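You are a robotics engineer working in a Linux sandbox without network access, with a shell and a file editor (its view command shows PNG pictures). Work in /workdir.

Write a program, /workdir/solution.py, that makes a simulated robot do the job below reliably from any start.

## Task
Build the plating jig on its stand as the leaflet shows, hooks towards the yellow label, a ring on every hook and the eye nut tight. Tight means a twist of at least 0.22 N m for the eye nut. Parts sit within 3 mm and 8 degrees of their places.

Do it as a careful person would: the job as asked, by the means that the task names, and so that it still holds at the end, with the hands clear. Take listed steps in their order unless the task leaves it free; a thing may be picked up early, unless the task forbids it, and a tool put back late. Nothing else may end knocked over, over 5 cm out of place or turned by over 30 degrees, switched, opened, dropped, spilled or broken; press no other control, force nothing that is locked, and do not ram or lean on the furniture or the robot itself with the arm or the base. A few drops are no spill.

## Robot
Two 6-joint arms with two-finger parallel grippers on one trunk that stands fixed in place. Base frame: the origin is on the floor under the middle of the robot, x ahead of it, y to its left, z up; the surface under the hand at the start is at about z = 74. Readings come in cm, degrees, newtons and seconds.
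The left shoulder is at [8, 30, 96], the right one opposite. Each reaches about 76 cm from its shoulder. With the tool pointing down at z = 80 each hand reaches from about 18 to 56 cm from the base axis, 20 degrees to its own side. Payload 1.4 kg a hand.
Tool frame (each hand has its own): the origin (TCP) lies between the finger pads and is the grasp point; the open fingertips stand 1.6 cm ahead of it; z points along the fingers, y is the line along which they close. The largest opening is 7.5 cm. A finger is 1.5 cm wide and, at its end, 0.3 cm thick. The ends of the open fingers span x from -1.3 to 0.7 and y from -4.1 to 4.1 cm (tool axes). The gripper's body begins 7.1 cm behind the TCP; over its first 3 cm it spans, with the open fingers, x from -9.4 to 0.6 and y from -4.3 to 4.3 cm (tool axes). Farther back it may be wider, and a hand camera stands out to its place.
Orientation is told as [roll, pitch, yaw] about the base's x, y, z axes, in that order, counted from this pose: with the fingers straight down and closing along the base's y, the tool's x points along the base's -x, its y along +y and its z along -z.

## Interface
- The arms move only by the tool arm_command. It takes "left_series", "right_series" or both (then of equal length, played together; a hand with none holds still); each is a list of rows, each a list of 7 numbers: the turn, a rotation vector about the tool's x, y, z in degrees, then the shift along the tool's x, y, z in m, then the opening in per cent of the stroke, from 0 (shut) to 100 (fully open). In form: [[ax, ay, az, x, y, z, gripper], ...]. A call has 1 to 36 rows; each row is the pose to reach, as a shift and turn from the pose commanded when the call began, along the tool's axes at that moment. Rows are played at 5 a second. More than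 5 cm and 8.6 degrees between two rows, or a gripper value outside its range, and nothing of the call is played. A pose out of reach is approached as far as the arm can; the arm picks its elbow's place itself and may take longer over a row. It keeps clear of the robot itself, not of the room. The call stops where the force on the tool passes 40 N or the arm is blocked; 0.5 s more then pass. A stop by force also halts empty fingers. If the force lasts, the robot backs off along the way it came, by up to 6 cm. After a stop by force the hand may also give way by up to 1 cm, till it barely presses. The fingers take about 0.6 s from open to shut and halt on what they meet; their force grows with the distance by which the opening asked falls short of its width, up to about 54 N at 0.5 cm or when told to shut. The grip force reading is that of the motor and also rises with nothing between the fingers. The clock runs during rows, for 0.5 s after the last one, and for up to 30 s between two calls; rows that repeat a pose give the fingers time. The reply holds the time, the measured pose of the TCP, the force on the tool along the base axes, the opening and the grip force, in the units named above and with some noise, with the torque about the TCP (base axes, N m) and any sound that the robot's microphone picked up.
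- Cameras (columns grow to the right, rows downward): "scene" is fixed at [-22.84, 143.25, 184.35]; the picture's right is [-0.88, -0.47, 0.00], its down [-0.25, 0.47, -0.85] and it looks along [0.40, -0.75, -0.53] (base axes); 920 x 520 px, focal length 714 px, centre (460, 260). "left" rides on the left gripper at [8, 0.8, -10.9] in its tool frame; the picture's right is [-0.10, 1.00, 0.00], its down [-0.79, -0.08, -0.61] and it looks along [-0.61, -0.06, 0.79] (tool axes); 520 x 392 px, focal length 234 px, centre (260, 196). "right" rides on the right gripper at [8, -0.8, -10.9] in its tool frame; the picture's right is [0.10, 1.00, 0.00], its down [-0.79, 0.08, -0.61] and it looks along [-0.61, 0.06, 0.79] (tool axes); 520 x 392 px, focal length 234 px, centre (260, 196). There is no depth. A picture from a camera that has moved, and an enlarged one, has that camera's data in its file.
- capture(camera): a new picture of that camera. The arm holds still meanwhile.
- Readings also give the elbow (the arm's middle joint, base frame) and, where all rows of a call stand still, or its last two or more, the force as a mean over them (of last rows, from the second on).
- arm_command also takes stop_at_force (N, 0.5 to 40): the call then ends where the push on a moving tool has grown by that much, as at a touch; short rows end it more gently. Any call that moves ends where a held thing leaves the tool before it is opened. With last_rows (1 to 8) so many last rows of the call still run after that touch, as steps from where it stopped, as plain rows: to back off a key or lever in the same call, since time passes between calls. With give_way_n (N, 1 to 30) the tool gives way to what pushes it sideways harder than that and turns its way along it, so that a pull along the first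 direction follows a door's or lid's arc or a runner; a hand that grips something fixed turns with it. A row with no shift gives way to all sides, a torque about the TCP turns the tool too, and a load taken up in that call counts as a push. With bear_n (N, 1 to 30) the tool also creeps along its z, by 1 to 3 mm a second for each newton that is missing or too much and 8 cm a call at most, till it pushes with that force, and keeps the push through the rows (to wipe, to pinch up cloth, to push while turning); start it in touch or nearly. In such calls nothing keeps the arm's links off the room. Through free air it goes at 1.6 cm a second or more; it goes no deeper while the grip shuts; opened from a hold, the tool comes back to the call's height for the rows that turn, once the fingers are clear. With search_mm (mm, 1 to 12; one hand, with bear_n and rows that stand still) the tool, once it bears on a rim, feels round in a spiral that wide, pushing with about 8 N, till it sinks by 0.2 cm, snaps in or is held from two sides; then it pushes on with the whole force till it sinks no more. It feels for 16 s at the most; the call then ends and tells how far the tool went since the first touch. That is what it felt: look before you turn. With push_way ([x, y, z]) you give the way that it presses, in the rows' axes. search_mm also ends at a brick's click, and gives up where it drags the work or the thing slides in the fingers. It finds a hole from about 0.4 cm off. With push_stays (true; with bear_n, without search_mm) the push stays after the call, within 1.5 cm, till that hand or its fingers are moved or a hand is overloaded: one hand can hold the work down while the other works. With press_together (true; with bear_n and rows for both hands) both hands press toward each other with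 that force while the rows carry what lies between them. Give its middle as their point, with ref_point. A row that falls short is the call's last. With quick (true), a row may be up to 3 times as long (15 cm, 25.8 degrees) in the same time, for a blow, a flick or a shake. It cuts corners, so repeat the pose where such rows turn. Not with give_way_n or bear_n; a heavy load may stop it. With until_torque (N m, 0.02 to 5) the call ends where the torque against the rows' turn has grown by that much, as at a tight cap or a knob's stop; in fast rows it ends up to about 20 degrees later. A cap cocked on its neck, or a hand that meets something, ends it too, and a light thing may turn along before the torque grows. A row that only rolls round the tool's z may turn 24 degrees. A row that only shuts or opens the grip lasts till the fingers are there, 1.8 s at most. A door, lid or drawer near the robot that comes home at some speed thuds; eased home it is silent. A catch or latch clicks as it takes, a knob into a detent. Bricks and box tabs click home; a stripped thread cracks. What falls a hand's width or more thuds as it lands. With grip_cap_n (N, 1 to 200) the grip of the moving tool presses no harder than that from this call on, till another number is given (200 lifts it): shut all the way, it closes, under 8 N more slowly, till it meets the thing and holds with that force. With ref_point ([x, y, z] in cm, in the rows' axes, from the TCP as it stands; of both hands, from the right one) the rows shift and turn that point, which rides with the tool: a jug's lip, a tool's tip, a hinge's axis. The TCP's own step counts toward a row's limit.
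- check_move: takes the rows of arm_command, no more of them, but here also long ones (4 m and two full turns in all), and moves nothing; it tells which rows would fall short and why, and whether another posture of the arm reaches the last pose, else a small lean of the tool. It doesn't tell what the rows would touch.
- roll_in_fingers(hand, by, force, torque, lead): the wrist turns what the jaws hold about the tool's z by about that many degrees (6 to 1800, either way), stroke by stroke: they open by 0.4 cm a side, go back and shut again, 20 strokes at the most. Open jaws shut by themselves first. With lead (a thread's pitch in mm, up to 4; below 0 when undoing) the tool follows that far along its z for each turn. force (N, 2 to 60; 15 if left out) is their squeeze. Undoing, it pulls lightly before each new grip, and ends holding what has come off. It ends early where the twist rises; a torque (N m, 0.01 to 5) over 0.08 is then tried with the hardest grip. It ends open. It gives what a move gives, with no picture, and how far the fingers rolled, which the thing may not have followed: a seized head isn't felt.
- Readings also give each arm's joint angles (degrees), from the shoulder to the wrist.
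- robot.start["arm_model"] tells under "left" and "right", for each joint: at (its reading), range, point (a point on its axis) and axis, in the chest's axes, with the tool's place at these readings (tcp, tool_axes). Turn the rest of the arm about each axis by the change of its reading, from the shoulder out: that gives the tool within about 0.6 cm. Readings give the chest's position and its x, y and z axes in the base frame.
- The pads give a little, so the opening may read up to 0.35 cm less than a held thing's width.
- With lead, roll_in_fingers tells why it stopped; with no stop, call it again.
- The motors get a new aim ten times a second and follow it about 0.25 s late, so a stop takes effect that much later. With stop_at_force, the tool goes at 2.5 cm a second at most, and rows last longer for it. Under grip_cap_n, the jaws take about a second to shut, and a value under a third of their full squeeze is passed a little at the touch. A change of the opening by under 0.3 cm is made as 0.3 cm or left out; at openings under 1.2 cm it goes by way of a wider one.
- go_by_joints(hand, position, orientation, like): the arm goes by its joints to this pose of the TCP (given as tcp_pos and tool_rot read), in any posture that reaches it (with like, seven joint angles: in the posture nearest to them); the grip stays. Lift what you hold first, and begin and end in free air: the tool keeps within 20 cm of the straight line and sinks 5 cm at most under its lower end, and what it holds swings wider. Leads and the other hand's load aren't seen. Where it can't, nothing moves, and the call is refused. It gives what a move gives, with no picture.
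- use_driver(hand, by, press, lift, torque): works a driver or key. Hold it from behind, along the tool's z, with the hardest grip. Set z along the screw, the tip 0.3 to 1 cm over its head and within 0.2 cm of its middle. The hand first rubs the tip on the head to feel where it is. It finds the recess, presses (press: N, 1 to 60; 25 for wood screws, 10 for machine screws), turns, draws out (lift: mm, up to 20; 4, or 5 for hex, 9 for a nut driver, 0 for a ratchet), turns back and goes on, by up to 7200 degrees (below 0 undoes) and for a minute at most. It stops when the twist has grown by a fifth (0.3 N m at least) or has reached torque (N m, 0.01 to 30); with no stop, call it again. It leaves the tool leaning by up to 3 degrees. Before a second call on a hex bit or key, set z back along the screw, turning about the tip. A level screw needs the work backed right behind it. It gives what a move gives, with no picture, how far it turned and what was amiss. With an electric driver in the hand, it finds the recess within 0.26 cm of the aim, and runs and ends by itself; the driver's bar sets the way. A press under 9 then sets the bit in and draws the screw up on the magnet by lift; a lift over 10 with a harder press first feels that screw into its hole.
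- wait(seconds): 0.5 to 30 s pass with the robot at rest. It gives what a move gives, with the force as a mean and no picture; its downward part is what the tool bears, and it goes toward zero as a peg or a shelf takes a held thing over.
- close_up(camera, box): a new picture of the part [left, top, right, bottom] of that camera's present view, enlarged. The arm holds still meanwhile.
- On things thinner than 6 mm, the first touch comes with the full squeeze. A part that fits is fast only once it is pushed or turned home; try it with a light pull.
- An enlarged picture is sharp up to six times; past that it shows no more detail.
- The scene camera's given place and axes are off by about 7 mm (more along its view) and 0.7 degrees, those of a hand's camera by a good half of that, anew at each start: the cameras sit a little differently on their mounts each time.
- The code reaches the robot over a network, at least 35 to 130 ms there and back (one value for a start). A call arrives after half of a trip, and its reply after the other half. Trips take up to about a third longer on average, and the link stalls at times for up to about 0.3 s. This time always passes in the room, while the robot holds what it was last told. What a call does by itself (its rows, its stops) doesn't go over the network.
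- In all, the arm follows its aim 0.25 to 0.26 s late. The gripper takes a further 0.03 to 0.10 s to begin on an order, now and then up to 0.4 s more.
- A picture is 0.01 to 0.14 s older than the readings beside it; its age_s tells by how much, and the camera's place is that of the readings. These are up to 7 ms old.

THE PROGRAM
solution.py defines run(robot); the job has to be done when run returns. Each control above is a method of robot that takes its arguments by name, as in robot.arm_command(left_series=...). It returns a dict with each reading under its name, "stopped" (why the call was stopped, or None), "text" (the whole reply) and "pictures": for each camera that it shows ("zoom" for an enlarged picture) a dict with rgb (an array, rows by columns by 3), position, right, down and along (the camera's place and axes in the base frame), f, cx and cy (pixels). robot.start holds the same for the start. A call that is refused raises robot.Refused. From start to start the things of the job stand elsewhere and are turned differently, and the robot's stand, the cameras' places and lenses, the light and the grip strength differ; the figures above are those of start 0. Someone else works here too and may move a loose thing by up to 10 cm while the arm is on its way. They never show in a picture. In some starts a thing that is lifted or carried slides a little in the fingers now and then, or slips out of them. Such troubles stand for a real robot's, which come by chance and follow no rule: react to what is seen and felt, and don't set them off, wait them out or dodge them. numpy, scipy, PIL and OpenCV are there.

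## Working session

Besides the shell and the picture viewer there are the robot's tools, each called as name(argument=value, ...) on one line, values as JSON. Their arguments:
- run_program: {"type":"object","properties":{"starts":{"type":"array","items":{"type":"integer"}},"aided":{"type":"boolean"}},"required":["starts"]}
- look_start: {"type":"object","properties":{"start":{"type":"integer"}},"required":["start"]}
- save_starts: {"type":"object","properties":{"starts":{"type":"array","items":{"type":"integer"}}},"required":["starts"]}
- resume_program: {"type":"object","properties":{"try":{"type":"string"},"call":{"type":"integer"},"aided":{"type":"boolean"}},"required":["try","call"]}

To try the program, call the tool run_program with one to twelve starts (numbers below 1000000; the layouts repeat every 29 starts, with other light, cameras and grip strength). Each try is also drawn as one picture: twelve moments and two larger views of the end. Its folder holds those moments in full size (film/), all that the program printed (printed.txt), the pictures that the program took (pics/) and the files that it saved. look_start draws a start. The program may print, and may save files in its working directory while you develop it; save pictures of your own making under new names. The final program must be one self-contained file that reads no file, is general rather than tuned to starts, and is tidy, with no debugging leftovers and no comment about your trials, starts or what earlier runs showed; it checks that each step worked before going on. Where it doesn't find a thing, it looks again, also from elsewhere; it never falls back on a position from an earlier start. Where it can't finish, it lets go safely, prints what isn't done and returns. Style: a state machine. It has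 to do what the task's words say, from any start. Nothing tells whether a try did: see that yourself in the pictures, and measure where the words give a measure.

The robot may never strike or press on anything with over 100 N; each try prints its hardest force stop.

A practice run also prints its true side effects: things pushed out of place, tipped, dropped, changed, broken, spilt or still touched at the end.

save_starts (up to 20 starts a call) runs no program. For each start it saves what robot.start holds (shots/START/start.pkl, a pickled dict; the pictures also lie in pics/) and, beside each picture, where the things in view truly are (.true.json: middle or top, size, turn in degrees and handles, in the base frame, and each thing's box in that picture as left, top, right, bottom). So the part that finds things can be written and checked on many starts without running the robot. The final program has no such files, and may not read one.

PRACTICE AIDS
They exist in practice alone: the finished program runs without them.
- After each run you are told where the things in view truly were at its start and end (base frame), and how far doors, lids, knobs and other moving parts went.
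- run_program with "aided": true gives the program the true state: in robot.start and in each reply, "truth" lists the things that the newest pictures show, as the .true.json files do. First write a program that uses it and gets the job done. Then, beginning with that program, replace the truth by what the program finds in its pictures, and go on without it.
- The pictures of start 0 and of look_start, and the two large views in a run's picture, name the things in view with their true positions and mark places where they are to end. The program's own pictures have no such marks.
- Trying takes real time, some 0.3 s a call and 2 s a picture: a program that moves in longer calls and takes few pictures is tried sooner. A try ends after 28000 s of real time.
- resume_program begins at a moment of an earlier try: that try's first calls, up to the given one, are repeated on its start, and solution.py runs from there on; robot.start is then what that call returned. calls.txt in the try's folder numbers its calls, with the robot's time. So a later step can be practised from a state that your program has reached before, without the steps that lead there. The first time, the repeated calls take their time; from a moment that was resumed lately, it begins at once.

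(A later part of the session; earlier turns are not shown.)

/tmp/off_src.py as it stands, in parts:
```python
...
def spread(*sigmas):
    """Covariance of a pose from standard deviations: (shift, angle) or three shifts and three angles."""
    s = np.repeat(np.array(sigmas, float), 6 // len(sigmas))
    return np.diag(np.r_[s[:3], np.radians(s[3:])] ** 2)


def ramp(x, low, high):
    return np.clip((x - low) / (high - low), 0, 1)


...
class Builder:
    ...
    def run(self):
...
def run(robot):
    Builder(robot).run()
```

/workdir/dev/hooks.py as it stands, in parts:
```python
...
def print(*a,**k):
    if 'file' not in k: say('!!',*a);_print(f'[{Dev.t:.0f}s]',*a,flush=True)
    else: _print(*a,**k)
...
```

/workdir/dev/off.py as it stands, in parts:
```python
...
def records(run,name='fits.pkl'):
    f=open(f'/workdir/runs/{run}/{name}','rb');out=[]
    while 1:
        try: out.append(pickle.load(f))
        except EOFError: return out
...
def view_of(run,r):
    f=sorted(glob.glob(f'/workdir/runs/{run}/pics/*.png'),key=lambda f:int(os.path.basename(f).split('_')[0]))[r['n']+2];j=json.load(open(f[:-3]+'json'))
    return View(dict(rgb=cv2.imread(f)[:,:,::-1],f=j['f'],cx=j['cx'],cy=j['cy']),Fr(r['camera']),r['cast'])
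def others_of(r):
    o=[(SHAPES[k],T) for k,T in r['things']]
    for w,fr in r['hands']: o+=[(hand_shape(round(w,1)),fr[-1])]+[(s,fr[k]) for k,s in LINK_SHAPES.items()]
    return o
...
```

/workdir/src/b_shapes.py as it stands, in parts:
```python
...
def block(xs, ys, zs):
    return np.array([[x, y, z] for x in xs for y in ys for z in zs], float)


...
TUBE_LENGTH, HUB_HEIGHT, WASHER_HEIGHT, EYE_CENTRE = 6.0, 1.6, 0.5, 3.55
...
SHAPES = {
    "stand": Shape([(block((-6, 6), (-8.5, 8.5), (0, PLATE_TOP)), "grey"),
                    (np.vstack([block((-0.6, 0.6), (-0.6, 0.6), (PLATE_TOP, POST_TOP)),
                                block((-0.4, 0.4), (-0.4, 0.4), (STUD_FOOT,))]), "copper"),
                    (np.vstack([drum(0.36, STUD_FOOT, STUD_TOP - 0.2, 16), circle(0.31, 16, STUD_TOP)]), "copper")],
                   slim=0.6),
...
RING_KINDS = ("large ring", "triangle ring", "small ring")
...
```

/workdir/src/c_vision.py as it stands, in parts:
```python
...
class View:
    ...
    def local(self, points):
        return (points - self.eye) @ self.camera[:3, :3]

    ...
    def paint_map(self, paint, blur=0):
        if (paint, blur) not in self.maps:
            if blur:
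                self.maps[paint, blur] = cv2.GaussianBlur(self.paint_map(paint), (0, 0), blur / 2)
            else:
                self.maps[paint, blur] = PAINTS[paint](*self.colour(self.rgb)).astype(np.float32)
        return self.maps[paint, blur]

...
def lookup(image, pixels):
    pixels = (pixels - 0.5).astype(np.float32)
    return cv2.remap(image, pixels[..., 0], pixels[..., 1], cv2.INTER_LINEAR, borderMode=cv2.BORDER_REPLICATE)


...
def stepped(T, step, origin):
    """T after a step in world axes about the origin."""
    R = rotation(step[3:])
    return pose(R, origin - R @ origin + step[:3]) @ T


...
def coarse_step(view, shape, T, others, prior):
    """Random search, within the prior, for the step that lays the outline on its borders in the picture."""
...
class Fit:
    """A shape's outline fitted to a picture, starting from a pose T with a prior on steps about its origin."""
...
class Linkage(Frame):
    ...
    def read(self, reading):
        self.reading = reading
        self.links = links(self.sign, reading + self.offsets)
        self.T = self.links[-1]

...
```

View /workdir/v/a.png

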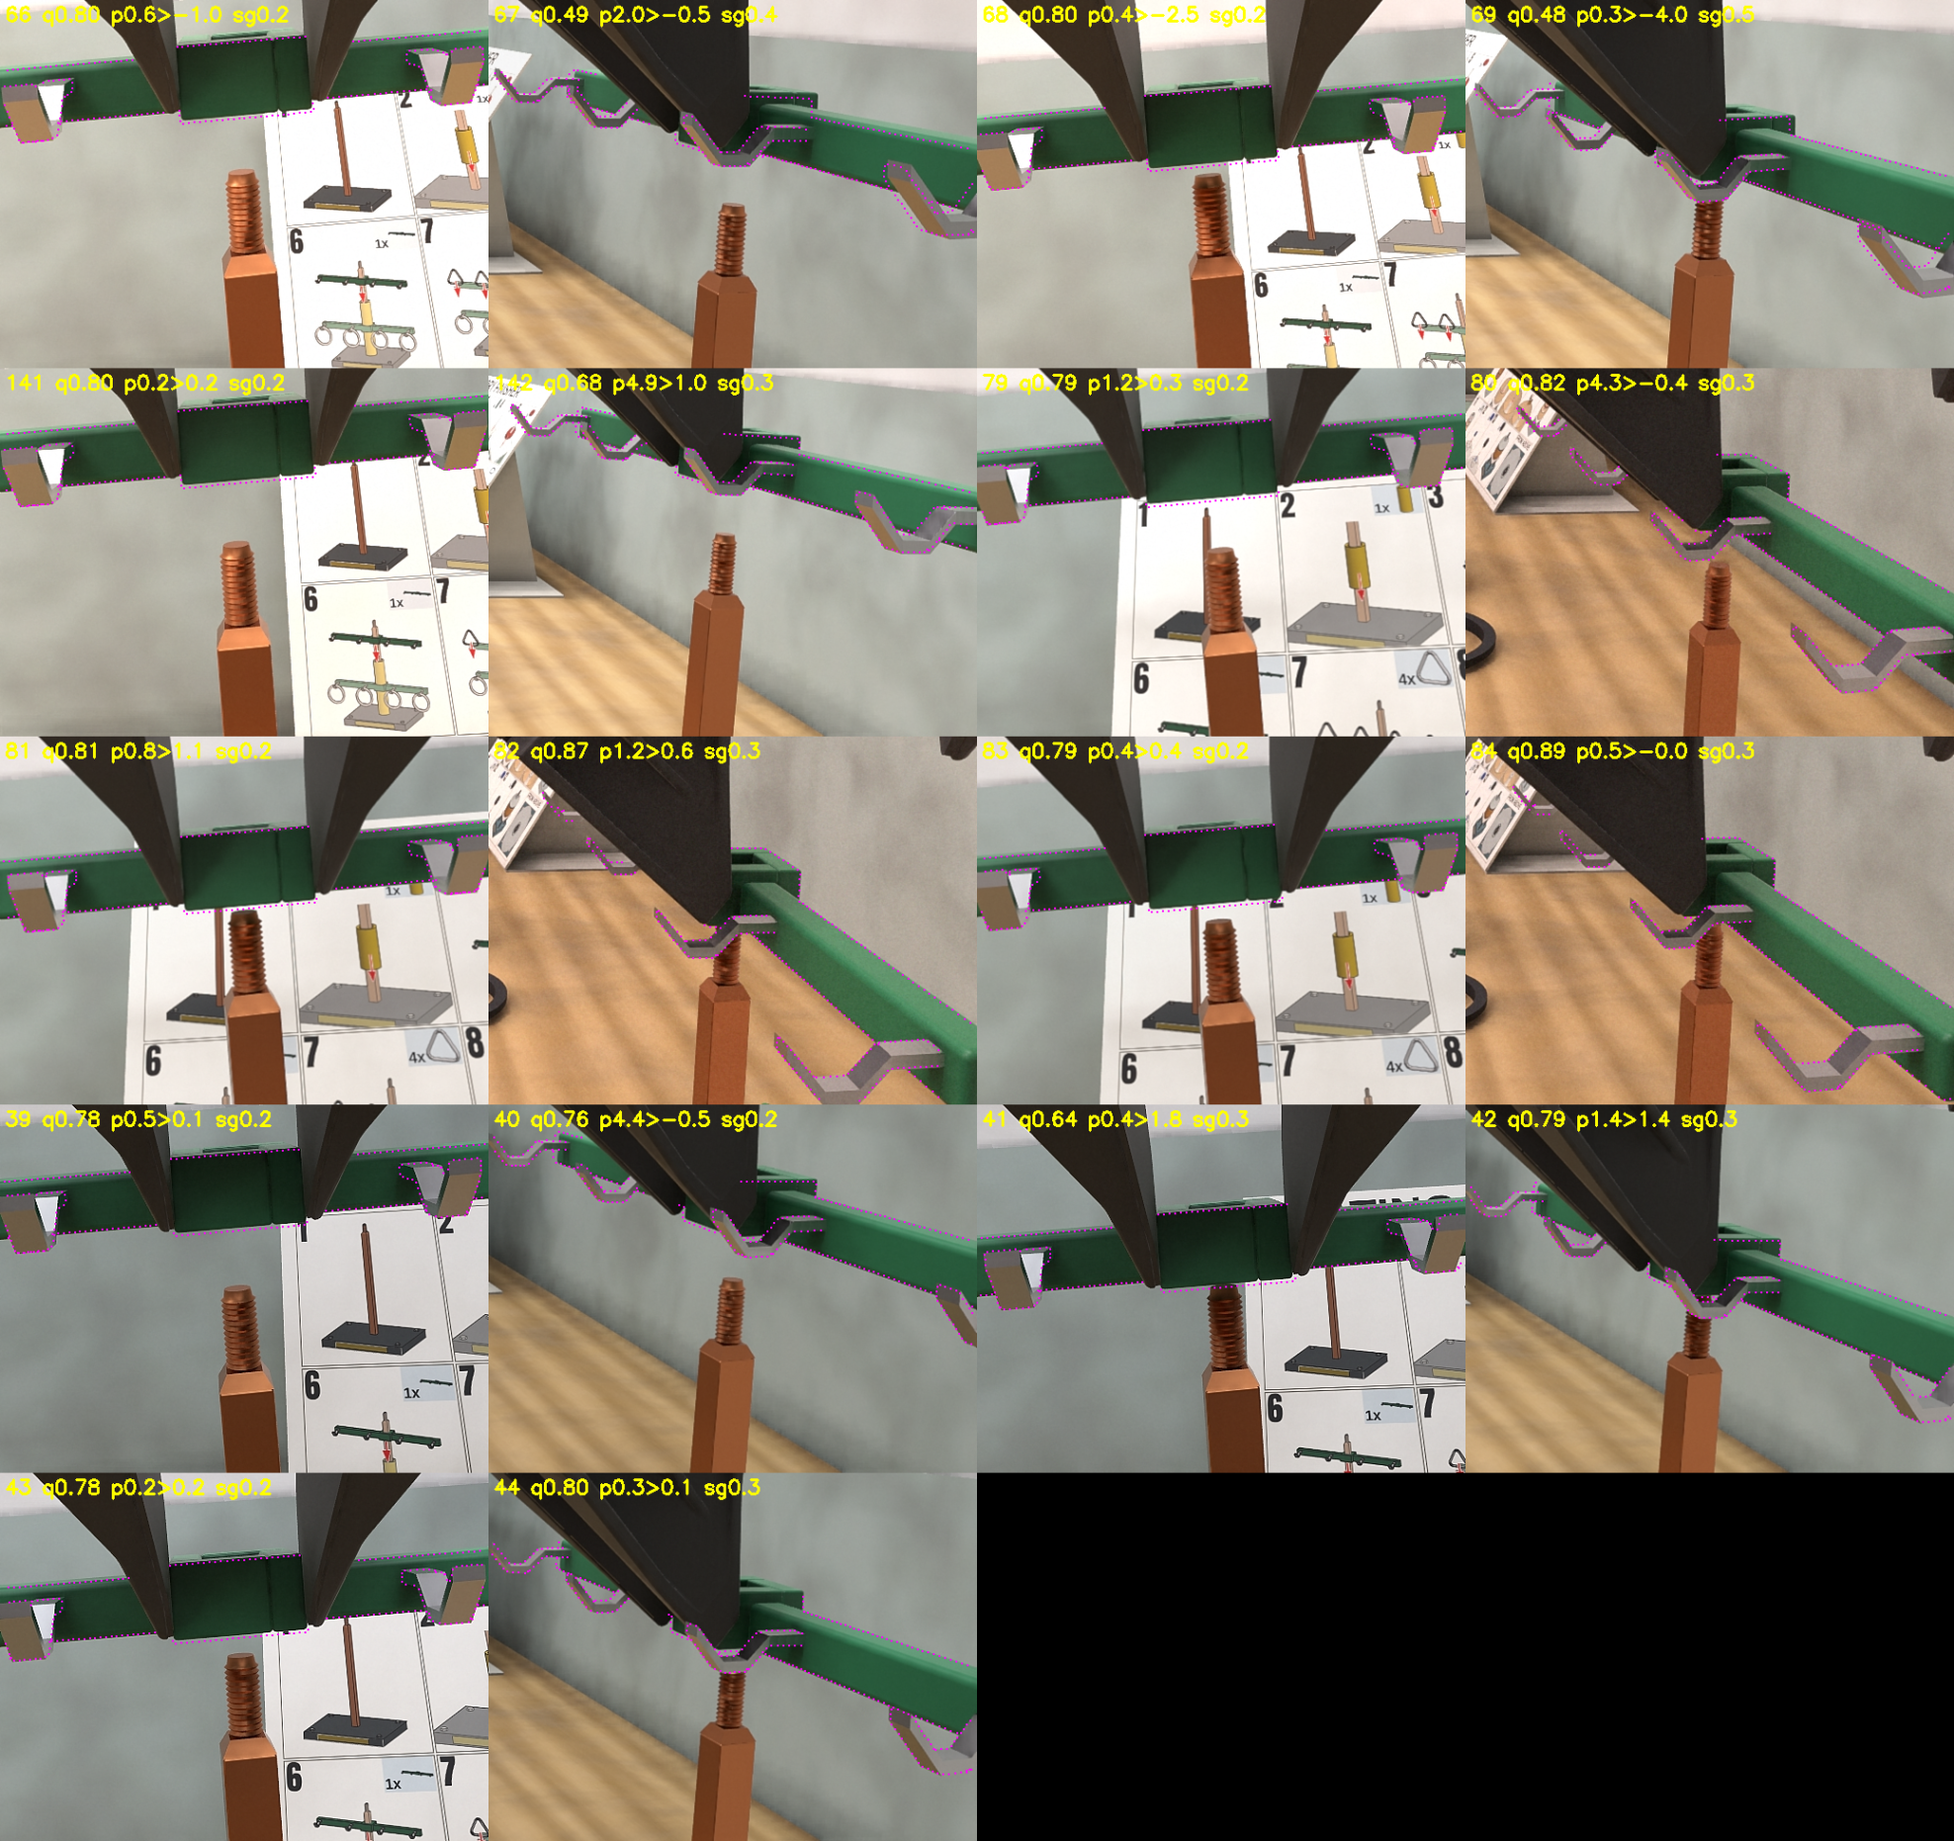

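```bash
cd /workdir; cat > /tmp/r9.py <<'E'
exec(open('/workdir/dev/off.py').read())
for r in records('020_start87'):
    if r['kind']=='bar' and r['n'] in(67,69,142):
        v=view_of('020_start87',r);sh=SHAPES['bar'];o=others_of(r);T=r['T'];B=np.kron(np.eye(2),T[:3,:3])
        print(r['n'],np.sqrt(np.diag(r['prior']))*[1,1,1,57,57,57])
        for P in(r['prior'],r['prior']+B@r['slack']@B.T,r['prior']+B@r['slack']@B.T+spread(.3,1)):
            for k in range(3):
                f=Fit(v,sh,T,o,P);print('  ',round(f.quality,2),round(f.surprise),f.step*[1,1,1,57,57,57])
E
python /tmp/r9.py; sed -n '/c2[0-9][0-9]/p' runs/020_start87/log.txt | head -0; grep -n "p66 \|p67 \|p68 \|p69 " runs/020_start87/log.txt
```

```text
67 [0.15 0.12 0.05 0.3  0.36 0.7 ]
   0.32 17 [ 0.08 -0.2   0.05 -0.77 -0.52 -0.18]
   0.3 7 [ 0.05 -0.1   0.05 -0.4   0.06  0.73]
   0.21 3 [ 0.08  0.01  0.02 -0.05  0.37  0.3 ]
   0.48 1 [ 0.18 -0.19  0.16 -1.38 -3.73 -0.3 ]
   0.48 1 [ 0.2  -0.17  0.17 -1.37 -4.02 -0.26]
   0.49 0 [ 0.22 -0.03  0.09 -1.04 -2.6  -0.56]
   0.77 12 [-0.35 -1.18  0.24 -1.3  -2.44 -1.25]
   0.77 12 [-0.34 -1.18  0.24 -1.3  -2.43 -1.25]
   0.77 12 [-0.35 -1.18  0.24 -1.3  -2.44 -1.25]
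69 [0.14 0.12 0.04 0.28 0.33 0.64]
   0.32 3 [ 0.16 -0.08 -0.02 -0.26 -0.06 -0.04]
   0.3 8 [ 0.18 -0.12 -0.03 -0.46 -0.04 -0.59]
   0.3 3 [ 0.16 -0.07 -0.02 -0.28 -0.04 -0.03]
   0.56 1 [ 0.23 -0.17  0.16 -0.67 -4.21 -0.74]
   0.51 1 [ 0.24 -0.16  0.16 -0.66 -4.24 -0.75]
   0.49 1 [ 0.22 -0.17  0.16 -0.66 -4.13 -0.58]
   0.78 11 [-0.27 -1.12  0.26 -0.86 -2.64 -1.48]
   0.78 11 [-0.27 -1.12  0.26 -0.85 -2.65 -1.47]
   0.78 11 [-0.27 -1.12  0.26 -0.85 -2.65 -1.47]
142 [0.19 0.16 0.07 0.31 0.38 0.7 ]
   0.36 10 [ 0.1   0.06 -0.04 -0.84  0.37  0.38]
   0.33 14 [ 0.35  0.1  -0.1  -0.54 -0.15  1.5 ]
   0.33 10 [ 0.33 -0.03 -0.05 -0.28  0.13  1.09]
   0.69 5 [ 0.1  -0.33 -0.03 -0.95 -3.87  1.84]
   0.69 5 [ 0.1  -0.32 -0.03 -0.95 -3.86  1.85]
   0.69 5 [ 0.1  -0.32 -0.03 -0.95 -3.89  1.84]
   0.76 5 [-0.11 -0.75  0.02 -0.98 -3.6   1.45]
   0.76 5 [-0.11 -0.75  0.02 -0.98 -3.6   1.45]
   0.75 5 [-0.11 -0.75  0.02 -0.99 -3.6   1.46]
134:[203s c114]   p66 l f764 stand ok q0.85 n68 s1 [ 0.18 -0.02  0.22 -0.08 -0.2  -0.16]
135:[203s c114]   p66 l f764 bar ok q0.62 n287 s3 [ 0.03 -0.01  0.03  0.11  1.37  0.18]
136:[203s c115]   p67 r f1159 stand ok q0.97 n61 s0 [ 0.06  0.01  0.07  0.01 -0.08  0.01]
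137:[203s c115]   p67 r f1159 bar NO q0.36 n346 s2 [ 0.32 -0.43  0.13 -1.8  -8.1  -2.62]
141:[211s c119]   p68 l f750 stand ok q0.93 n67 s5 [ 0.27  0.21  0.24 -0.13 -0.23  0.16]
142:[211s c119]   p68 l f750 bar ok q0.63 n286 s0 [ 0.02 -0.01  0.    0.01 -0.09 -0.03]
143:[211s c120]   p69 r f1159 stand ok q0.96 n57 s0 [-0.   -0.03  0.01 -0.01 -0.01  0.03]
144:[211s c120]   p69 r f1159 bar ok q0.51 n348 s5 [ 0.23 -0.74  0.16 -0.8  -6.43 -1.02]
```

```bash
cd /workdir; cat > /tmp/e1.py <<'E'
import sys;sys.path.insert(0,'/workdir/dev');from ed import sub
sub('b_shapes','''    pieces = [(block((-1.4, 1.4), (-1.4, 1.4), (0, HUB_HEIGHT)), "green")]''','''    hub = [block((-half, half), (-half, half), zs) for half, zs in ((1.38, (0.09, 1.53)), (1.2, (0, HUB_HEIGHT)))]
    pieces = [(np.vstack(hub), "green")]''')
sub('c_vision','''    """A shape's outline fitted to a picture, starting from a pose T with a prior on steps about its origin."""
''','''    """A shape's outline fitted to a picture, starting from a pose T with a prior on steps about its origin.

    The shape's own errors put a floor under the result's certainty, most of all along the line of sight.
    """
''')
sub('c_vision','''        self.step, self.pose = coarse_step(view, shape, T, others, prior), T
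        certainty = np.linalg.inv(prior)
''','''        floor = spread(0.01, 0.1) + np.pad(np.outer(*[0.01 * (origin - view.eye)] * 2), (0, 3))
        self.step, self.pose = coarse_step(view, shape, T, others, prior + floor), T
        certainty = np.linalg.inv(prior + floor)
''')
sub('c_vision','''        self.pose, self.information, self.pull = stepped(T, self.step, origin), total - certainty, total @ self.step
        self.quality = np.mean((score > 0.2) & (np.abs(offsets - slopes @ change) < np.maximum(1.2, 1.5 * noise)))
        self.surprise = self.step @ certainty @ self.step
''','''        self.pose, self.surprise = stepped(T, self.step, origin), self.step @ certainty @ self.step
        self.quality = np.mean((score > 0.2) & (np.abs(offsets - slopes @ change) < np.maximum(1.2, 1.5 * noise)))
        if not shape.pieces:
            inner = pixels - normals * 0.6 * shape.wire[1] * view.focal / view.local(points)[:, 2:]
            self.metal = lookup(view.paint_map(shape.wire[2], 2), inner[None]).mean()
        weight = 0.02 + 0.5 * ramp(self.quality, 0.45, 0.85) ** 2
        damping = weight * np.linalg.inv(np.eye(6) + weight * (total - certainty) @ floor)
        self.information, self.pull = damping @ (total - certainty), damping @ total @ self.step
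''')
E
python /tmp/e1.py; cat > /tmp/r10.py <<'E'
exec(open('/workdir/dev/off.py').read())
X={}
for run in('020_start107','020_start88','020_start100'):
    for r in [r for r in records(run) if r['kind'] in RING_KINDS][::2 if '100' not in run else 1][:70]:
        kind=r['kind'];st='held' if r['held'] else 'hung' if r['T'][2,3]>79 else 'rack'
        v=view_of(run,r);sh=SHAPES[kind];o=others_of(r);T=r['T'];B=np.kron(np.eye(2),T[:3,:3])
        f=Fit(v,sh,T,o,r['prior']+B@r['slack']@B.T)
        if f.count>=14: X.setdefault((run[9:],kind[:2],st),[]).append(f"{r['n']}:{f.quality:.2f}/{f.metal:.2f}")
for k,x in sorted(X.items()): print(k,' '.join(x))
E
time python /tmp/r10.py
```

```text
('100', 'la', 'held') 47:0.79/0.72 49:0.64/0.79 51:0.33/0.97 53:0.65/0.82 56:0.60/0.85 57:0.46/0.75 58:0.41/0.78 59:0.85/0.90 60:0.73/0.81 62:0.61/0.82 64:0.43/0.21 65:0.67/0.90 68:0.60/0.88 70:0.50/0.98 71:0.69/0.86 77:0.53/0.93 79:0.80/0.84 81:0.78/0.99 82:0.85/0.80 83:0.70/0.96 89:0.92/0.87 91:0.85/0.84 93:0.58/0.70 94:0.86/0.88 95:0.61/0.70
('100', 'la', 'hung') 73:0.83/0.80 74:0.73/0.96 84:0.87/0.75 85:0.79/0.89 96:0.76/0.94 97:0.83/0.87
('100', 'la', 'rack') 45:0.69/0.63 46:0.55/0.54 75:0.73/0.55 76:0.68/0.47 86:0.66/0.04 87:0.86/0.88 88:0.69/0.56 98:0.69/0.02 99:0.93/0.00 100:0.87/0.00 101:0.87/0.00 102:0.83/0.00 103:0.92/0.00 104:0.87/0.00 105:0.92/0.00 106:0.86/0.00 107:0.89/0.00 108:0.75/0.00 109:0.82/0.00 110:0.69/0.00 111:0.29/0.03 112:0.48/0.00
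('100', 'tr', 'held') 142:0.88/0.90 144:0.71/0.91 146:0.82/1.00 147:0.61/0.88 148:0.83/1.00
('100', 'tr', 'hung') 149:0.71/0.86 150:0.76/0.84
('100', 'tr', 'rack') 137:0.72/0.11 138:0.70/0.11 139:0.91/0.00 140:0.96/1.00 141:0.71/0.91 151:0.76/0.59
('107', 'la', 'held') 48:0.61/0.87 54:0.82/0.20 61:0.71/0.91 64:0.75/0.94 70:0.80/0.72 74:0.68/0.79 76:0.77/0.70 83:0.73/0.81 86:0.69/0.89
('107', 'la', 'hung') 56:0.69/0.70 66:0.93/0.89 78:0.81/0.92 88:0.76/0.88
('107', 'la', 'rack') 46:0.76/0.64 58:0.92/0.71 68:0.69/0.78 80:0.78/0.77
('107', 'tr', 'held') 120:0.86/0.94 124:0.69/0.71 126:0.75/0.73 133:0.78/0.94 136:0.63/0.89 142:0.85/0.92 144:0.77/0.92 146:0.87/0.88 150:0.88/0.91 152:0.80/0.94 162:0.80/1.00 164:0.78/0.97 166:0.83/0.94 170:0.77/0.85 172:0.81/0.84
('107', 'tr', 'hung') 128:0.74/0.87 138:0.76/0.85 154:0.88/0.92 156:0.84/0.77 158:0.71/0.78 174:0.81/0.89 184:0.62/0.76 186:0.81/0.89 188:0.81/0.81 190:0.74/0.78
('107', 'tr', 'rack') 118:0.88/0.56 130:0.83/0.58 140:0.88/0.61 160:1.00/1.00
('88', 'la', 'held') 90:0.17/0.78 94:0.70/0.60 105:0.84/0.82 108:0.78/0.88 111:0.72/0.85 114:0.77/0.81 120:0.94/0.45 124:0.64/0.73 126:0.65/0.71 133:0.72/0.87 136:0.63/0.87
('88', 'la', 'hung') 98:0.74/0.68 116:0.87/0.75 128:0.71/1.00 138:0.80/0.89
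('88', 'la', 'rack') 86:0.83/0.81 88:0.78/0.80 100:0.93/0.87 102:0.83/0.81 118:0.66/0.78 130:0.84/0.70
('88', 'sm', 'held') 244:0.97/0.83 248:0.77/0.81 250:0.67/0.80 257:0.80/0.71 260:0.87/1.00 262:0.92/0.73 265:0.95/0.89 268:0.94/0.86 274:0.36/0.74 278:0.72/0.98 290:0.94/0.74 292:0.83/0.84 294:0.82/0.93 296:0.69/0.68 299:0.93/0.86 302:0.90/0.83
('88', 'sm', 'hung') 252:0.86/0.81 270:0.96/0.89 282:0.82/0.79
('88', 'sm', 'rack') 242:0.81/0.84 254:0.79/0.87 272:0.77/0.77 284:0.87/0.91 286:0.82/0.89 288:0.81/0.87
('88', 'tr', 'held') 169:0.87/0.82 173:0.80/0.82 175:0.82/0.85 182:0.70/0.87 185:0.76/0.87 193:0.91/0.93 197:0.71/0.95 199:0.70/0.91 205:0.90/0.70 209:0.76/0.92 211:0.81/1.00
('88', 'tr', 'hung') 177:0.88/0.89 187:0.79/0.86 201:0.83/0.95 213:0.74/0.72 215:0.76/0.86 217:0.72/0.83
('88', 'tr', 'rack') 167:0.81/0.60 179:0.92/0.56 189:0.70/0.91 191:0.76/0.63 203:0.63/0.58
real	0m31.906s
user	0m33.296s
sys	0m1.637s
```

```bash
cd /workdir; cat runs/01[5-9]*/log.txt runs/020*/log.txt | grep "STOPPED\|>>" | sed 's/^\[[^]]*\]//; s/[0-9.]\+/N/g' | sort | uniq -c | sort -rn | cut -c1-330; grep -n "!!" runs/020_start88/log.txt | cut -c1-150; awk '/== (survey|choose)/{print}' runs/020_start107/log.txt | tr '\n' ' '
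```

```text
      7  STOPPED stopped in row N (left hand): the force on the tool passed its limit at N N (the readings are from after the stop); the commanded pose is now the measured one
      6  STOPPED stopped in row N (left hand): the held thing left the tool; the commanded pose is now the measured one
      5  STOPPED stopped in row N (left hand): the torque grew by the amount asked; the commanded pose is now the measured one
      4    >> left hand out of reach, approached as far as the arm can: row N (row N: the arm can't take that pose from this posture; short by N cm and N degrees)
      2    >> right hand out of reach, approached as far as the arm can: row N (row N: the arm would meet the robot's body; short by N cm and N degrees)
      2    >> heard: thud
      1  STOPPED stopped in row N (left hand): it sank and bears again, or is held from two sides; the commanded pose is now the measured one
182:[266s c152] !! thread: the bar does not go down the post
185:[269s c153] !! backing out: the bar slipped out
190:[271s c155] !! going to look: the arm was stopped: stopped in row 4 (left hand): the force on the tool passed its limit at 51 N (the readings are 
193:[274s c157] !! going to look: the arm was stopped: stopped in row 5 (left hand): the force on the tool passed its limit at 54 N (the readings are 
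208:[293s c167] !! grasp: the fingers did not get round the large ring
267:[360s c203] !! grasp: the fingers did not get round the large ring
305:[411s c227] !! hang: the large ring did not go over its hook
645:[834s c444] !! grasp: the triangle ring is not between the fingers
697:[890s c475] !! reach: the triangle ring is not as it was seen
818:[1047s c551] !! grasp: the fingers did not get round the bar
949:[1202s c634] !! hang: a pose is out of reach
951:[1202s c634] !! backing out: a pose is out of reach
1057:[1340s c700] !! grasp: the fingers did not get round the small ring
1072:[1355s c709] !! grasp: the fingers did not get round the small ring
1171:[1494s c774] !! grasp: the fingers did not get round the washer
[0s c0] == survey cpu 1 [38s c36] == choose cpu 10 [88s c62] == choose cpu 13 [136s c90] == choose cpu 16 [179s c113] == choose cpu 23 [225s c137] == choose cpu 29 [271s c161] == choose cpu 35 [305s c184] == choose cpu 40 [355s c212] == choose cpu 42 [373s c222] == choose cpu 42 [398s c236] == choose cpu 49 [441s c263] == choose cpu 52 [479s c286] == choose cpu 58 [530s c310] == choose cpu 63 [635s c360] == choose cpu 70 [706s c397] == choose cpu 76 [744s c419] == choose cpu 79 [744s c419] == choose cpu 79 [744s c419] == choose cpu 79 [744s c419] == choose cpu 79 [744s c419] == choose cpu 79 [765s c435] == choose cpu 82 
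```

```bash
cd /workdir; awk '/^\[(1[5-7][0-9][0-9])s/' runs/020_start88/log.txt | head -120 | cut -c1-150
```

```text
[1500s c777]   mv l 3 at [ 32.16 -18.68  78.08] miss [ 0.58 -0.24 -0.48] 0.8 F [3.7, -5.1, -2.5] w 4.83
[1500s c778]   p308 l f1168 washer ok q1.00 n100 s1 [ 0.07 -0.1   0.18 -0.17 -0.18  0.83]
[1500s c778] == grasp cpu 215
[1502s c779]   mv l 4 at [ 33.55 -19.56  76.24] miss [ 0.68  0.03 -0.52] 0.7 F [-2.2, 4.8, 1.5] w 4.83
[1502s c780]   p309 l f1168 washer ok q0.99 n112 s1 [-0.11  0.   -0.11 -0.01  0.03  0.55]
[1503s c781]   mv l 4 at [ 34.12 -20.48  75.68] miss [ 0.55 -0.29  0.09] 0.5 F [-2.8, 7.4, 4.3] w 4.83
[1506s c782]   mv l 9 at [ 34.12 -20.49  75.68] miss [ 0.53 -0.31  0.09] 0.5 F [-5.5, 7.1, 4.3] w 4.83
[1508s c783]   mv l 9 at [ 34.08 -20.43  75.64] miss [ 0.5  -0.25  0.06] 0.7 F [-4.9, 5.5, 3.7] w 4.83
[1510s c784]   grip (0, 4) 2.5 52.9
[1512s c785]   mv l 6 at [ 34.58 -20.84  78.37] miss [ 0.42 -0.22 -0.28] 0.3 F [0.3, -1.3, -2.9] w 2.5
[1512s c786]   p310 l f1168 washer ok q0.81 n112 s3 [ 0.03  0.05 -0.02  0.24 -0.39  0.05]
[1512s c786] == bring cpu 215
[1518s c787]   mv l 23 at [ 54.43  18.22 102.93] miss [ 0.14  0.34 -0.83] 1.2 F [-0.8, -0.5, -3.2] w 2.5
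[1518s c787] == thread cpu 216
[1518s c788]   p311 l f668 stand ok q0.85 n39 s1 [ 0.04  0.03  0.16 -0.05 -0.13  0.03]
[1518s c788]   p311 l f668 washer ok q0.98 n63 s0 [-0.02  0.    0.   -0.07  0.36 -0.  ]
[1520s c789]   mv l 6 at [ 54.52  18.08 102.17] miss [ 0.25  0.15 -0.44] 0.7 F [5.6, -1.5, 2.3] w 2.5
[1522s c790]   mv l 9 at [ 54.42  18.21 102.35] miss [ 0.14  0.29 -0.23] 0.9 F [4.0, -1.6, 1.8] w 2.5
[1525s c791]   mv l 9 at [ 54.45  18.11 102.49] miss [ 0.18  0.19 -0.09] 0.6 F [4.3, -2.1, 1.1] w 2.46
[1525s c792]   p312 l f664 stand ok q0.81 n37 s1 [-0.14  0.06 -0.09  0.04  0.14  0.01]
[1525s c792]   p312 l f664 washer ok q0.86 n64 s0 [ 0.    0.   -0.   -0.03 -0.07  0.02]
[1526s c793]   mv l 3 at [ 54.08  17.98 102.35] miss [-0.17  0.05 -0.22] 0.4 F [5.2, -1.3, 1.6] w 2.46
[1529s c794]   mv l 9 at [ 54.3   17.95 102.54] miss [ 0.05  0.02 -0.03] 0.2 F [5.7, -1.8, 2.4] w 2.46
[1529s c795]   p313 l f668 stand ok q0.91 n33 s0 [-0.1  -0.    0.    0.02  0.05 -0.03]
[1529s c795]   p313 l f668 washer ok q0.95 n59 s0 [-0.    0.   -0.   -0.04 -0.06  0.  ]
[1530s c796]   mv l 2 at [ 54.08  18.03 102.49] miss [-0.15  0.1  -0.07] 0.3 F [5.0, -1.3, 0.6] w 2.46
[1533s c797]   mv l 9 at [ 54.2   17.98 102.47] miss [-0.03  0.05 -0.1 ] 0.3 F [4.2, -2.0, 2.0] w 2.46
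[1533s c798]   p314 l f669 stand ok q0.84 n32 s0 [-0.08  0.02 -0.    0.01  0.04 -0.  ]
[1533s c798]   p314 l f669 washer ok q0.97 n58 s0 [-0.    0.   -0.   -0.01 -0.02  0.  ]
[1536s c799]   mv l 10 at [ 54.35  18.01 101.1 ] miss [0.18 0.08 0.14] 0.4 F [4.9, -2.3, 0.9] w 2.46
[1538s c800]   mv l 4 at [ 54.37  18.01 100.33] miss [0.2  0.08 0.16] 0.6 F [4.9, -1.1, 2.1] w 2.46
[1538s c800] == release cpu 216
[1539s c801]   grip (4.1, 3) 4.06 0.0
[1541s c802]   mv l 7 at [ 51.79  18.15 103.  ] miss [ 0.15  0.1  -0.28] 0.6 F [4.6, -0.3, 1.1] w 4.06
[1541s c802] == check cpu 216
[1541s c803]   p315 l f1168 washer ok q0.70 n76 s2 [ 0.09  0.12  0.15  0.24 -1.45  0.21]
[1541s c803] == choose cpu 216
[1541s c803]   plan left nut [46.35 33.7  74.  ] z [ 0.79 -0.16 -0.59] cost 0.00 w 0.7 to [54.24 17.98 99.65]
[1541s c803] == reach cpu 216
[1548s c804]   mv l 17 at [42.92 34.9  79.64] miss [-0.12  0.43 -0.5 ] 1.3 F [1.1, -0.6, 2.0] w 2.66
[1548s c805]   p316 l f770 nut ok q0.70 n152 s1 [ 0.15 -0.01  0.12 -0.08 -0.15 -0.32]
[1548s c805] == grasp cpu 219
[1550s c806]   mv l 5 at [44.86 34.05 78.22] miss [-0.24  0.08 -0.38] 0.5 F [-2.5, 0.4, 1.7] w 2.66
[1550s c807]   p317 l f675 nut ok q0.78 n147 s1 [ 0.04  0.01 -0.    0.13 -0.04 -0.32]
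[1552s c808]   mv l 5 at [45.95 34.05 77.14] miss [-0.34  0.34 -0.55] 1.3 F [-2.0, 0.1, 0.9] w 2.66
[1555s c809]   mv l 9 at [46.23 34.09 77.28] miss [-0.05  0.38 -0.4 ] 1.1 F [-3.4, 0.7, 2.2] w 2.66
[1557s c810]   mv l 9 at [46.35 33.98 77.61] miss [ 0.07  0.27 -0.07] 1.0 F [-2.2, 0.9, 2.6] w 2.66
[1559s c811]   grip (0, 4) 0.67 53.3
[1561s c812]   mv l 6 at [46.25 34.09 80.33] miss [-0.11  0.14 -0.29] 0.6 F [-0.3, -0.4, -3.6] w 0.67
[1561s c813]   p318 l f603 nut ok q0.70 n90 s4 [ 0.04 -0.03  0.07  0.21 -0.74  1.17]
[1561s c813] == bring cpu 219
[1568s c814]   mv l 24 at [ 54.42  18.58 104.7 ] miss [ 0.18  0.49 -0.96] 1.8 F [-4.9, 1.1, -3.2] w 0.67
[1568s c814] == thread cpu 220
[1572s c815]   mv r 18 at [ 43.85  -1.04 109.22] miss [ 0.06  0.01 -0.1 ] 0.3 F [-3.6, -2.3, -2.4] w 1.66
[1572s c816]   p319 l f633 stand ok q0.86 n21 s0 [ 0.06  0.07  0.06 -0.01 -0.06  0.05]
[1572s c816]   p319 l f633 nut ok q0.68 n90 s0 [-0.03  0.03  0.    0.43  0.24  0.05]
[1572s c817]   p320 r f1168 stand ok q0.89 n19 s0 [ 0.17  0.02  0.17  0.09 -0.14 -0.06]
[1572s c817]   p320 r f1168 nut ok q0.55 n91 s1 [-0.11  0.1   0.06 -0.28 -0.21  0.18]
[1574s c818]   mv l 5 at [ 54.58  18.35 104.01] miss [ 0.26  0.29 -0.42] 1.3 F [5.1, -0.4, 1.2] w 0.67
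[1577s c819]   mv l 9 at [ 54.63  18.4  103.97] miss [ 0.32  0.34 -0.46] 1.2 F [4.1, -1.7, 1.1] w 0.67
[1579s c820]   mv l 9 at [ 54.41  18.27 104.28] miss [ 0.1   0.21 -0.15] 0.6 F [5.4, -1.8, 2.0] w 0.67
[1581s c821]   mv r 6 at [ 38.99   2.92 107.7 ] miss [0.02 0.05 0.  ] 0.3 F [2.5, 1.9, 1.7] w 1.66
[1581s c822]   p321 l f623 stand ok q0.88 n16 s0 [ 0.01 -0.07  0.08 -0.03 -0.06 -0.04]
[1581s c822]   p321 l f623 nut ok q0.69 n89 s0 [ 0.01 -0.   -0.   -0.02 -0.   -0.09]
[1581s c823]   p322 r f1168 stand ok q0.68 n19 s0 [ 0.07 -0.    0.07  0.05 -0.05 -0.04]
[1581s c823]   p322 r f1168 nut ok q0.68 n101 s1 [-0.06 -0.02 -0.03 -0.07 -0.07 -0.1 ]
[1583s c824]   mv l 3 at [ 54.13  18.   104.03] miss [-0.18 -0.02 -0.41] 0.6 F [-3.6, -0.1, -4.2] w 0.67
[1586s c825]   mv l 9 at [ 54.3   18.08 104.37] miss [-0.01  0.05 -0.07] 0.2 F [5.2, -0.8, 0.9] w 0.67
[1586s c826]   p323 l f623 stand ok q0.95 n19 s0 [ 0.01 -0.03  0.05 -0.01 -0.05 -0.02]
[1586s c826]   p323 l f623 nut ok q0.67 n90 s0 [ 0.01 -0.   -0.   -0.01  0.01 -0.01]
[1586s c827]   p324 r f1168 stand ok q0.63 n19 s7 [ 0.05 -0.03  0.02  0.01 -0.01 -0.02]
[1586s c827]   p324 r f1168 nut ok q0.67 n106 s2 [-0.03 -0.02 -0.05  0.01 -0.01 -0.08]
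[1588s c828]   mv l 9 at [ 54.29  18.05 103.05] miss [-0.    0.05  0.08] 0.4 F [3.5, -0.5, 0.9] w 0.67
[1588s c828] == release cpu 221
[1590s c829]   grip (2.0, 3) 1.98 0.1
[1592s c830]   mv l 7 at [ 51.84  20.04 105.25] miss [ 0.1   0.07 -0.22] 0.9 F [3.4, -0.8, 1.7] w 1.98
[1592s c830] == check cpu 221
[1592s c831]   p325 l f755 nut ok q0.85 n107 s1 [ 0.02  0.02 -0.16  0.33 -0.39  0.05]
[1592s c831] == choose cpu 221
[1592s c831] == face_nut cpu 221
[1596s c832]   mv r 18 at [ 18.19 -38.63 104.61] miss [-0.17 -0.13 -0.02] 0.7 F [0.7, 0.7, 1.7] w 1.66
[1598s c833]   mv l 5 at [ 51.64  20.27 104.83] miss [ 0.24  0.23 -0.37] 1.0 F [4.2, -0.9, 1.1] w 5.38
[1598s c834]   p326 l f562 stand NO q0.00 n0 s0 [0. 0. 0. 0. 0. 0.]
[1598s c834]   p326 l f562 nut ok q0.76 n103 s3 [ 0.11 -0.05 -0.06  0.21 -0.04 -0.76]
[1598s c834] == wind cpu 221
[1600s c835]   mv l 4 at [ 54.43  18.41 102.61] miss [ 0.17  0.4  -0.53] 1.2 F [-4.1, 0.6, -2.0] w 5.38
[1600s c836]   p327 l f458 stand NO q0.00 n2 s0 [0. 0. 0. 0. 0. 0.]
[1600s c836]   p327 l f458 nut ok q0.84 n92 s0 [ 0.03 -0.01 -0.02  0.01 -0.19  0.66]
[1601s c837]   mv l 2 at [ 54.31  18.05 102.74] miss [ 0.07  0.03 -0.4 ] 0.5 F [0.6, 1.3, -2.2] w 5.38
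[1603s c838]   grip (0, 3) 0.67 52.7
[1606s c839]   mv l 10 at [ 54.27  17.97 102.62] miss [-0.05 -0.06 -0.49] 0.5 F [-6.5, -2.5, 0.0] w 0.67
[1608s c840]   grip (5.4, 3) 5.38 0.0
[1608s c840] == wind cpu 221
[1612s c841]   mv l 17 at [ 54.52  18.29 102.28] miss [ 0.29  0.46 -0.85] 1.3 F [-3.7, 3.1, -2.3] w 5.38
[1612s c842]   p328 l f453 stand NO q0.00 n2 s0 [0. 0. 0. 0. 0. 0.]
[1612s c842]   p328 l f453 nut ok q0.55 n162 s7 [ 0.19  0.31 -0.1  -0.52  0.38  3.48]
[1614s c843]   mv l 4 at [ 54.49  18.28 102.42] miss [ 0.17  0.33 -0.65] 0.9 F [-4.6, 4.3, -2.2] w 5.38
[1615s c844]   grip (0, 3) 3.26 53.2
[1625s c845]   mv l 30 at [ 54.47  17.65 102.32] miss [ 0.   -0.37 -0.69] 0.8 F [-5.0, -3.1, -0.9] w 3.26
[1627s c846]   >> left hand out of reach, approached as far as the arm can: row 1 (row 1: the arm can't take that pose from this posture; short by 0.0
[1627s c846]   grip (5.4, 3) 5.38 0.1
[1627s c846] == wind cpu 222
[1632s c848]   mv l 17 at [ 54.26  17.75 102.93] miss [ 0.   -0.12 -0.11] 0.2 F [-4.5, 2.8, -2.1] w 5.38
[1632s c849]   p329 l f455 stand NO q0.00 n0 s0 [0. 0. 0. 0. 0. 0.]
[1632s c849]   p329 l f455 nut ok q0.83 n101 s1 [ 0.01  0.15 -0.08 -0.27 -0.05 -3.43]
[1633s c850]   grip (0, 3) 0.67 53.1
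[1644s c851] STOPPED stopped in row 27 (left hand): the torque grew by the amount asked; the commanded pose is now the measured one
[1644s c851]   mv l 27 at [ 54.12  18.02 102.95] miss [-0.31 -0.11  0.02] 0.9 F [0.0, 0.2, 1.9] w 0.67
[1644s c851] == tighten cpu 222
[1645s c852]   mv l 3 at [ 54.13  18.1  102.93] miss [ 0.01  0.06 -0.01] 0.3 F [-5.3, -1.0, 0.0] w 0.67
[1646s c853]   mv l 3 at [ 54.13  18.11 102.93] miss [ 0.    0.06 -0.01] 0.7 F [-5.4, -1.9, -0.1] w 0.67
[1648s c854]   mv l 3 at [ 54.13  18.12 102.93] miss [-0.    0.05 -0.01] 0.7 F [-5.4, -2.4, 0.2] w 0.67
[1649s c855]   mv l 1 at [ 54.13  18.13 102.93] miss [0.   0.01 0.  ] 0.0 F [-2.2, -2.8, -0.8] w 0.67
[1651s c856]   grip (5.4, 3) 5.38 0.0
[1651s c856] == wind cpu 222
[1656s c858]   mv l 17 at [ 54.29  17.81 103.  ] miss [ 0.04 -0.1   0.02] 0.1 F [-4.2, 3.1, -1.7] w 5.38
[1656s c859]   p330 l f465 stand NO q0.00 n0 s0 [0. 0. 0. 0. 0. 0.]
[1656s c859]   p330 l f465 nut ok q0.81 n160 s13 [-0.49 -0.1  -0.17 -0.18 -0.34  1.07]
[1657s c860]   mv l 2 at [ 54.14  17.87 102.74] miss [ 0.05 -0.01 -0.15] 0.3 F [1.0, 0.2, 0.5] w 5.38
[1658s c861]   grip (0, 3) 3.36 52.4
```

```bash
cd /workdir; sed -n 140,215p runs/020_start87/log.txt | cut -c1-170
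```

```text
[211s c118]   mv l 9 at [ 58.18   8.31 102.44] miss [0.13 0.18 0.09] 0.1 F [5.2, -2.8, 0.3] w 2.77
[211s c119]   p68 l f750 stand ok q0.93 n67 s5 [ 0.27  0.21  0.24 -0.13 -0.23  0.16]
[211s c119]   p68 l f750 bar ok q0.63 n286 s0 [ 0.02 -0.01  0.    0.01 -0.09 -0.03]
[211s c120]   p69 r f1159 stand ok q0.96 n57 s0 [-0.   -0.03  0.01 -0.01 -0.01  0.03]
[211s c120]   p69 r f1159 bar ok q0.51 n348 s5 [ 0.23 -0.74  0.16 -0.8  -6.43 -1.02]
[218s c121]   mv l 23 at [ 58.14   8.16 100.92] miss [-0.11 -0.11 -0.  ] 0.2 F [-5.3, 1.6, -2.3] w 2.77
[220s c122]   mv l 10 at [ 57.99   8.21 100.02] miss [-0.18  0.02  1.62] 1.2 F [2.5, -2.9, 3.1] w 2.77
[224s c123]   mv l 15 at [57.87  8.06 98.06] miss [-0.29 -0.1  -0.32] 0.8 F [6.8, -2.9, 0.6] w 2.77
[226s c124]   mv l 4 at [57.96  8.17 97.25] miss [-0.2   0.01  0.13] 0.5 F [5.4, -4.2, 0.1] w 2.77
[228s c125]   mv l 7 at [58.04  8.29 92.45] miss [-0.11  0.12 -0.03] 0.6 F [-0.9, -1.0, 1.0] w 2.77
[230s c126]   mv l 7 at [57.97  8.16 87.77] miss [-0.16 -0.   -0.05] 0.3 F [1.6, -1.1, -0.3] w 2.77
[232s c127] STOPPED stopped in row 7 (left hand): the force on the tool passed its limit at 40 N (the readings are from after the stop); the commanded pose is now the mea
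[232s c127]   mv l 7 at [58.01  8.25 84.46] miss [-0.09  0.08  1.29] 1.4 F [1.4, 0.2, -2.0] w 2.77
[236s c128]   mv l 15 at [57.93  8.09 84.22] miss [-0.17 -0.08  1.06] 0.8 F [-2.8, 1.6, 1.9] w 2.74
[240s c129]   mv l 15 at [57.97  8.16 84.01] miss [-0.14 -0.    0.85] 0.7 F [-0.1, -2.8, -1.3] w 2.77
[244s c130]   mv l 15 at [57.96  8.14 83.92] miss [-0.14 -0.02  0.76] 1.0 F [-3.3, -0.1, -1.0] w 2.74
[248s c131]   mv l 15 at [57.94  8.21 83.76] miss [-0.16  0.04  0.6 ] 1.0 F [-4.1, -0.3, 0.1] w 2.74
[248s c131] !! thread: the bar does not go down the post
[248s c131] == recover cpu 66
[250s c132] STOPPED stopped in row 11 (left hand): the force on the tool passed its limit at 40 N (the readings are from after the stop); the commanded pose is now the me
[250s c132]   mv l 30 at [57.62  8.33 83.96] miss [ -0.54   0.19 -19.6 ] 1.9 F [-0.8, 0.6, -4.9] w 2.74
[251s c133]   grip (0,) 2.74 53.6
[251s c133] == bring cpu 66
[255s c135] STOPPED stopped in row 6 (left hand): the held thing left the tool; the commanded pose is now the measured one
[255s c135] !! bring: the bar slipped out
[255s c135] == recover cpu 66
[255s c135] == choose cpu 66
[255s c135] == search cpu 66
[260s c137]   mv l 18 at [ 19.53  38.55 105.  ] miss [ 0.05  0.18 -0.13] 0.2 F [0.8, -1.4, 1.7] w 0.0
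[262s c138]   mv r 8 at [ 44.89 -11.28  94.9 ] miss [-0.12 -0.42  0.36] 0.9 F [-0.2, 0.2, 1.9] w 7.51
[262s c139]   p70 r f234 stand ok q0.73 n98 s3 [-0.16 -0.24 -0.09  0.12 -0.02 -0.4 ]
[262s c139]   p70 r f234 bar NO q0.69 n29 s0 [-0.06  0.25 -0.31 -0.21  0.07 -0.76]
[262s c139]   p70 r f234 bar NO q0.00 n3 s0 [0. 0. 0. 0. 0. 0.]
[262s c139]   p70 r f234 tube NO q0.00 n6 s0 [0. 0. 0. 0. 0. 0.]
[262s c139]   p70 r f234 tube NO q0.92 n13 s0 [-0.07 -0.04 -0.13 -0.1  -0.24 -0.  ]
[262s c139]   p70 r f234 tube NO q0.92 n24 s1 [ 0.12 -0.45 -0.28 -0.16  0.17  3.3 ]
[262s c144]   p75 r f234 stand ok q0.74 n97 s1 [-0.01 -0.02  0.    0.12 -0.1  -0.13]
[262s c144]   p75 r f234 bar NO q0.67 n30 s2 [-0.06  0.6  -0.55 -0.32  0.18 -0.89]
[262s c144]   p75 r f234 bar NO q0.00 n4 s0 [0. 0. 0. 0. 0. 0.]
[262s c144]   p75 r f234 tube NO q0.00 n5 s0 [0. 0. 0. 0. 0. 0.]
[262s c144]   p75 r f234 tube NO q0.83 n12 s1 [-0.15 -0.14 -0.32 -0.43 -0.37 -0.02]
[262s c144]   p75 r f234 tube NO q0.92 n24 s2 [ 0.25 -0.37 -0.43 -0.24  0.22  7.44]
[270s c147]   mv r 17 at [ 17.35 -37.98 106.17] miss [-0.29 -0.04  0.82] 1.2 F [0.8, 0.4, 1.8] w 7.51
[273s c148]   mv l 12 at [40.37 25.15 94.2 ] miss [-0.07 -0.17 -0.03] 0.1 F [-4.2, 0.8, -1.0] w 0.0
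[273s c149]   p78 l f234 stand NO q0.69 n55 s1 [ 0.1  -0.29 -0.14 -0.37  0.34 -0.19]
[273s c149]   p78 l f234 bar ok q0.92 n60 s1 [-0.23 -0.16 -0.07 -0.06  0.09 -0.33]
[273s c149]   p78 l f234 bar ok q0.98 n66 s0 [-0.05 -0.09 -0.01 -0.01 -0.01 -0.09]
[273s c149]   p78 l f234 tube NO q1.00 n27 s0 [-0.07  0.01  0.04  0.11 -0.02 -3.86]
[273s c149]   p78 l f234 tube NO q1.00 n13 s1 [-0.17  0.22 -0.48  0.29  0.18  0.25]
[273s c149]   p78 l f234 tube NO q0.79 n14 s0 [ 0.21 -0.42 -0.12 -0.03  0.14 -0.36]
[273s c150]   p79 l f702 bar ok q0.83 n214 s8 [ 1.56 -0.01 -0.93 -0.75  1.85  2.46]
[273s c151]   p80 l f755 bar ok q0.78 n259 s11 [ 0.35  1.27 -1.25 -0.91  2.26  1.34]
[273s c153]   p82 l f862 bar NO q0.44 n169 s5 [-1.26  1.94 -1.04  6.68 -5.52 -0.34]
[280s c155]   mv l 12 at [ 19.34  38.37 105.1 ] miss [-0.08  0.02 -0.03] 0.2 F [-0.8, 0.0, 1.5] w 0.0
[283s c156]   mv r 13 at [ 39.78 -19.51  95.31] miss [-0.4  -0.27  0.3 ] 0.9 F [-3.4, -1.2, -2.3] w 7.51
[283s c157]   p84 r f234 stand ok q0.70 n74 s4 [ 0.36 -0.09  0.48  0.13 -0.55 -0.43]
[283s c157]   p84 r f234 bar NO q0.00 n8 s0 [0. 0. 0. 0. 0. 0.]
[283s c157]   p84 r f234 bar NO q0.87 n23 s2 [-1.17  0.06 -0.33 -0.12  0.33  1.66]
[283s c157]   p84 r f234 tube NO q1.00 n18 s1 [-0.93 -0.03 -0.01  0.07  0.3   4.41]
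[283s c157]   p84 r f234 tube NO q0.83 n12 s0 [-0.09 -0.04 -0.17  0.55  1.07 -0.23]
[283s c157]   p84 r f234 tube NO q1.00 n17 s1 [-0.08 -0.43 -0.43 -0.24  0.31  2.15]
[283s c159]   p86 r f1159 bar NO q0.29 n56 s1 [-0.38  0.5   0.83  0.27 -0.3  -4.65]
[283s c161]   p88 r f1168 bar NO q0.27 n59 s6 [-0.25 -1.73  0.16  0.45  0.02 -2.54]
[283s c171]   p98 r f1168 bar NO q0.26 n53 s1 [-0.72  0.73 -0.1  -0.15  0.07 -1.2 ]
[290s c173]   mv r 10 at [51.92 -5.43 93.56] miss [-0.27 -0.46  0.03] 1.1 F [-6.1, -3.1, -2.3] w 7.51
[290s c174]   p100 r f234 stand ok q0.72 n131 s17 [-0.1  -0.65  0.36 -0.19 -0.18  0.5 ]
[290s c174]   p100 r f234 bar NO q0.81 n21 s3 [-0.69  0.18 -0.78 -8.36  5.11 -2.3 ]
[290s c174]   p100 r f234 bar NO q0.92 n38 s1 [-0.86  0.06  0.04  0.16  0.24  0.6 ]
[290s c174]   p100 r f234 tube NO q0.93 n28 s3 [-0.75  0.71 -0.51 -0.18  0.24 -0.11]
[290s c174]   p100 r f234 tube NO q0.75 n16 s0 [-0.06 -0.05 -0.05 -0.17 -0.05  0.01]
[290s c174]   p100 r f234 tube NO q0.93 n28 s2 [-0.57 -0.81  0.27  0.   -0.01 -5.55]
[290s c176]   p102 r f1012 bar ok q0.69 n284 s3 [ 0.42 -0.9  -0.62 -0.7  -1.46 -0.28]
[298s c181]   mv r 19 at [ 17.49 -38.17 106.21] miss [-0.4  -0.08  0.78] 1.3 F [1.8, 0.4, 2.3] w 7.51
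[301s c182]   mv l 13 at [32.85 17.95 98.94] miss [-0.69 -0.16 -0.11] 1.6 F [-3.5, 1.5, -1.5] w 0.0
[301s c183]   p107 l f234 stand NO q0.85 n27 s9 [ 0.89  0.41 -0.63 -0.05  0.77  0.52]
[301s c183]   p107 l f234 bar ok q0.96 n54 s1 [-0.11  0.05 -0.26 -0.97  1.57  0.26]
```

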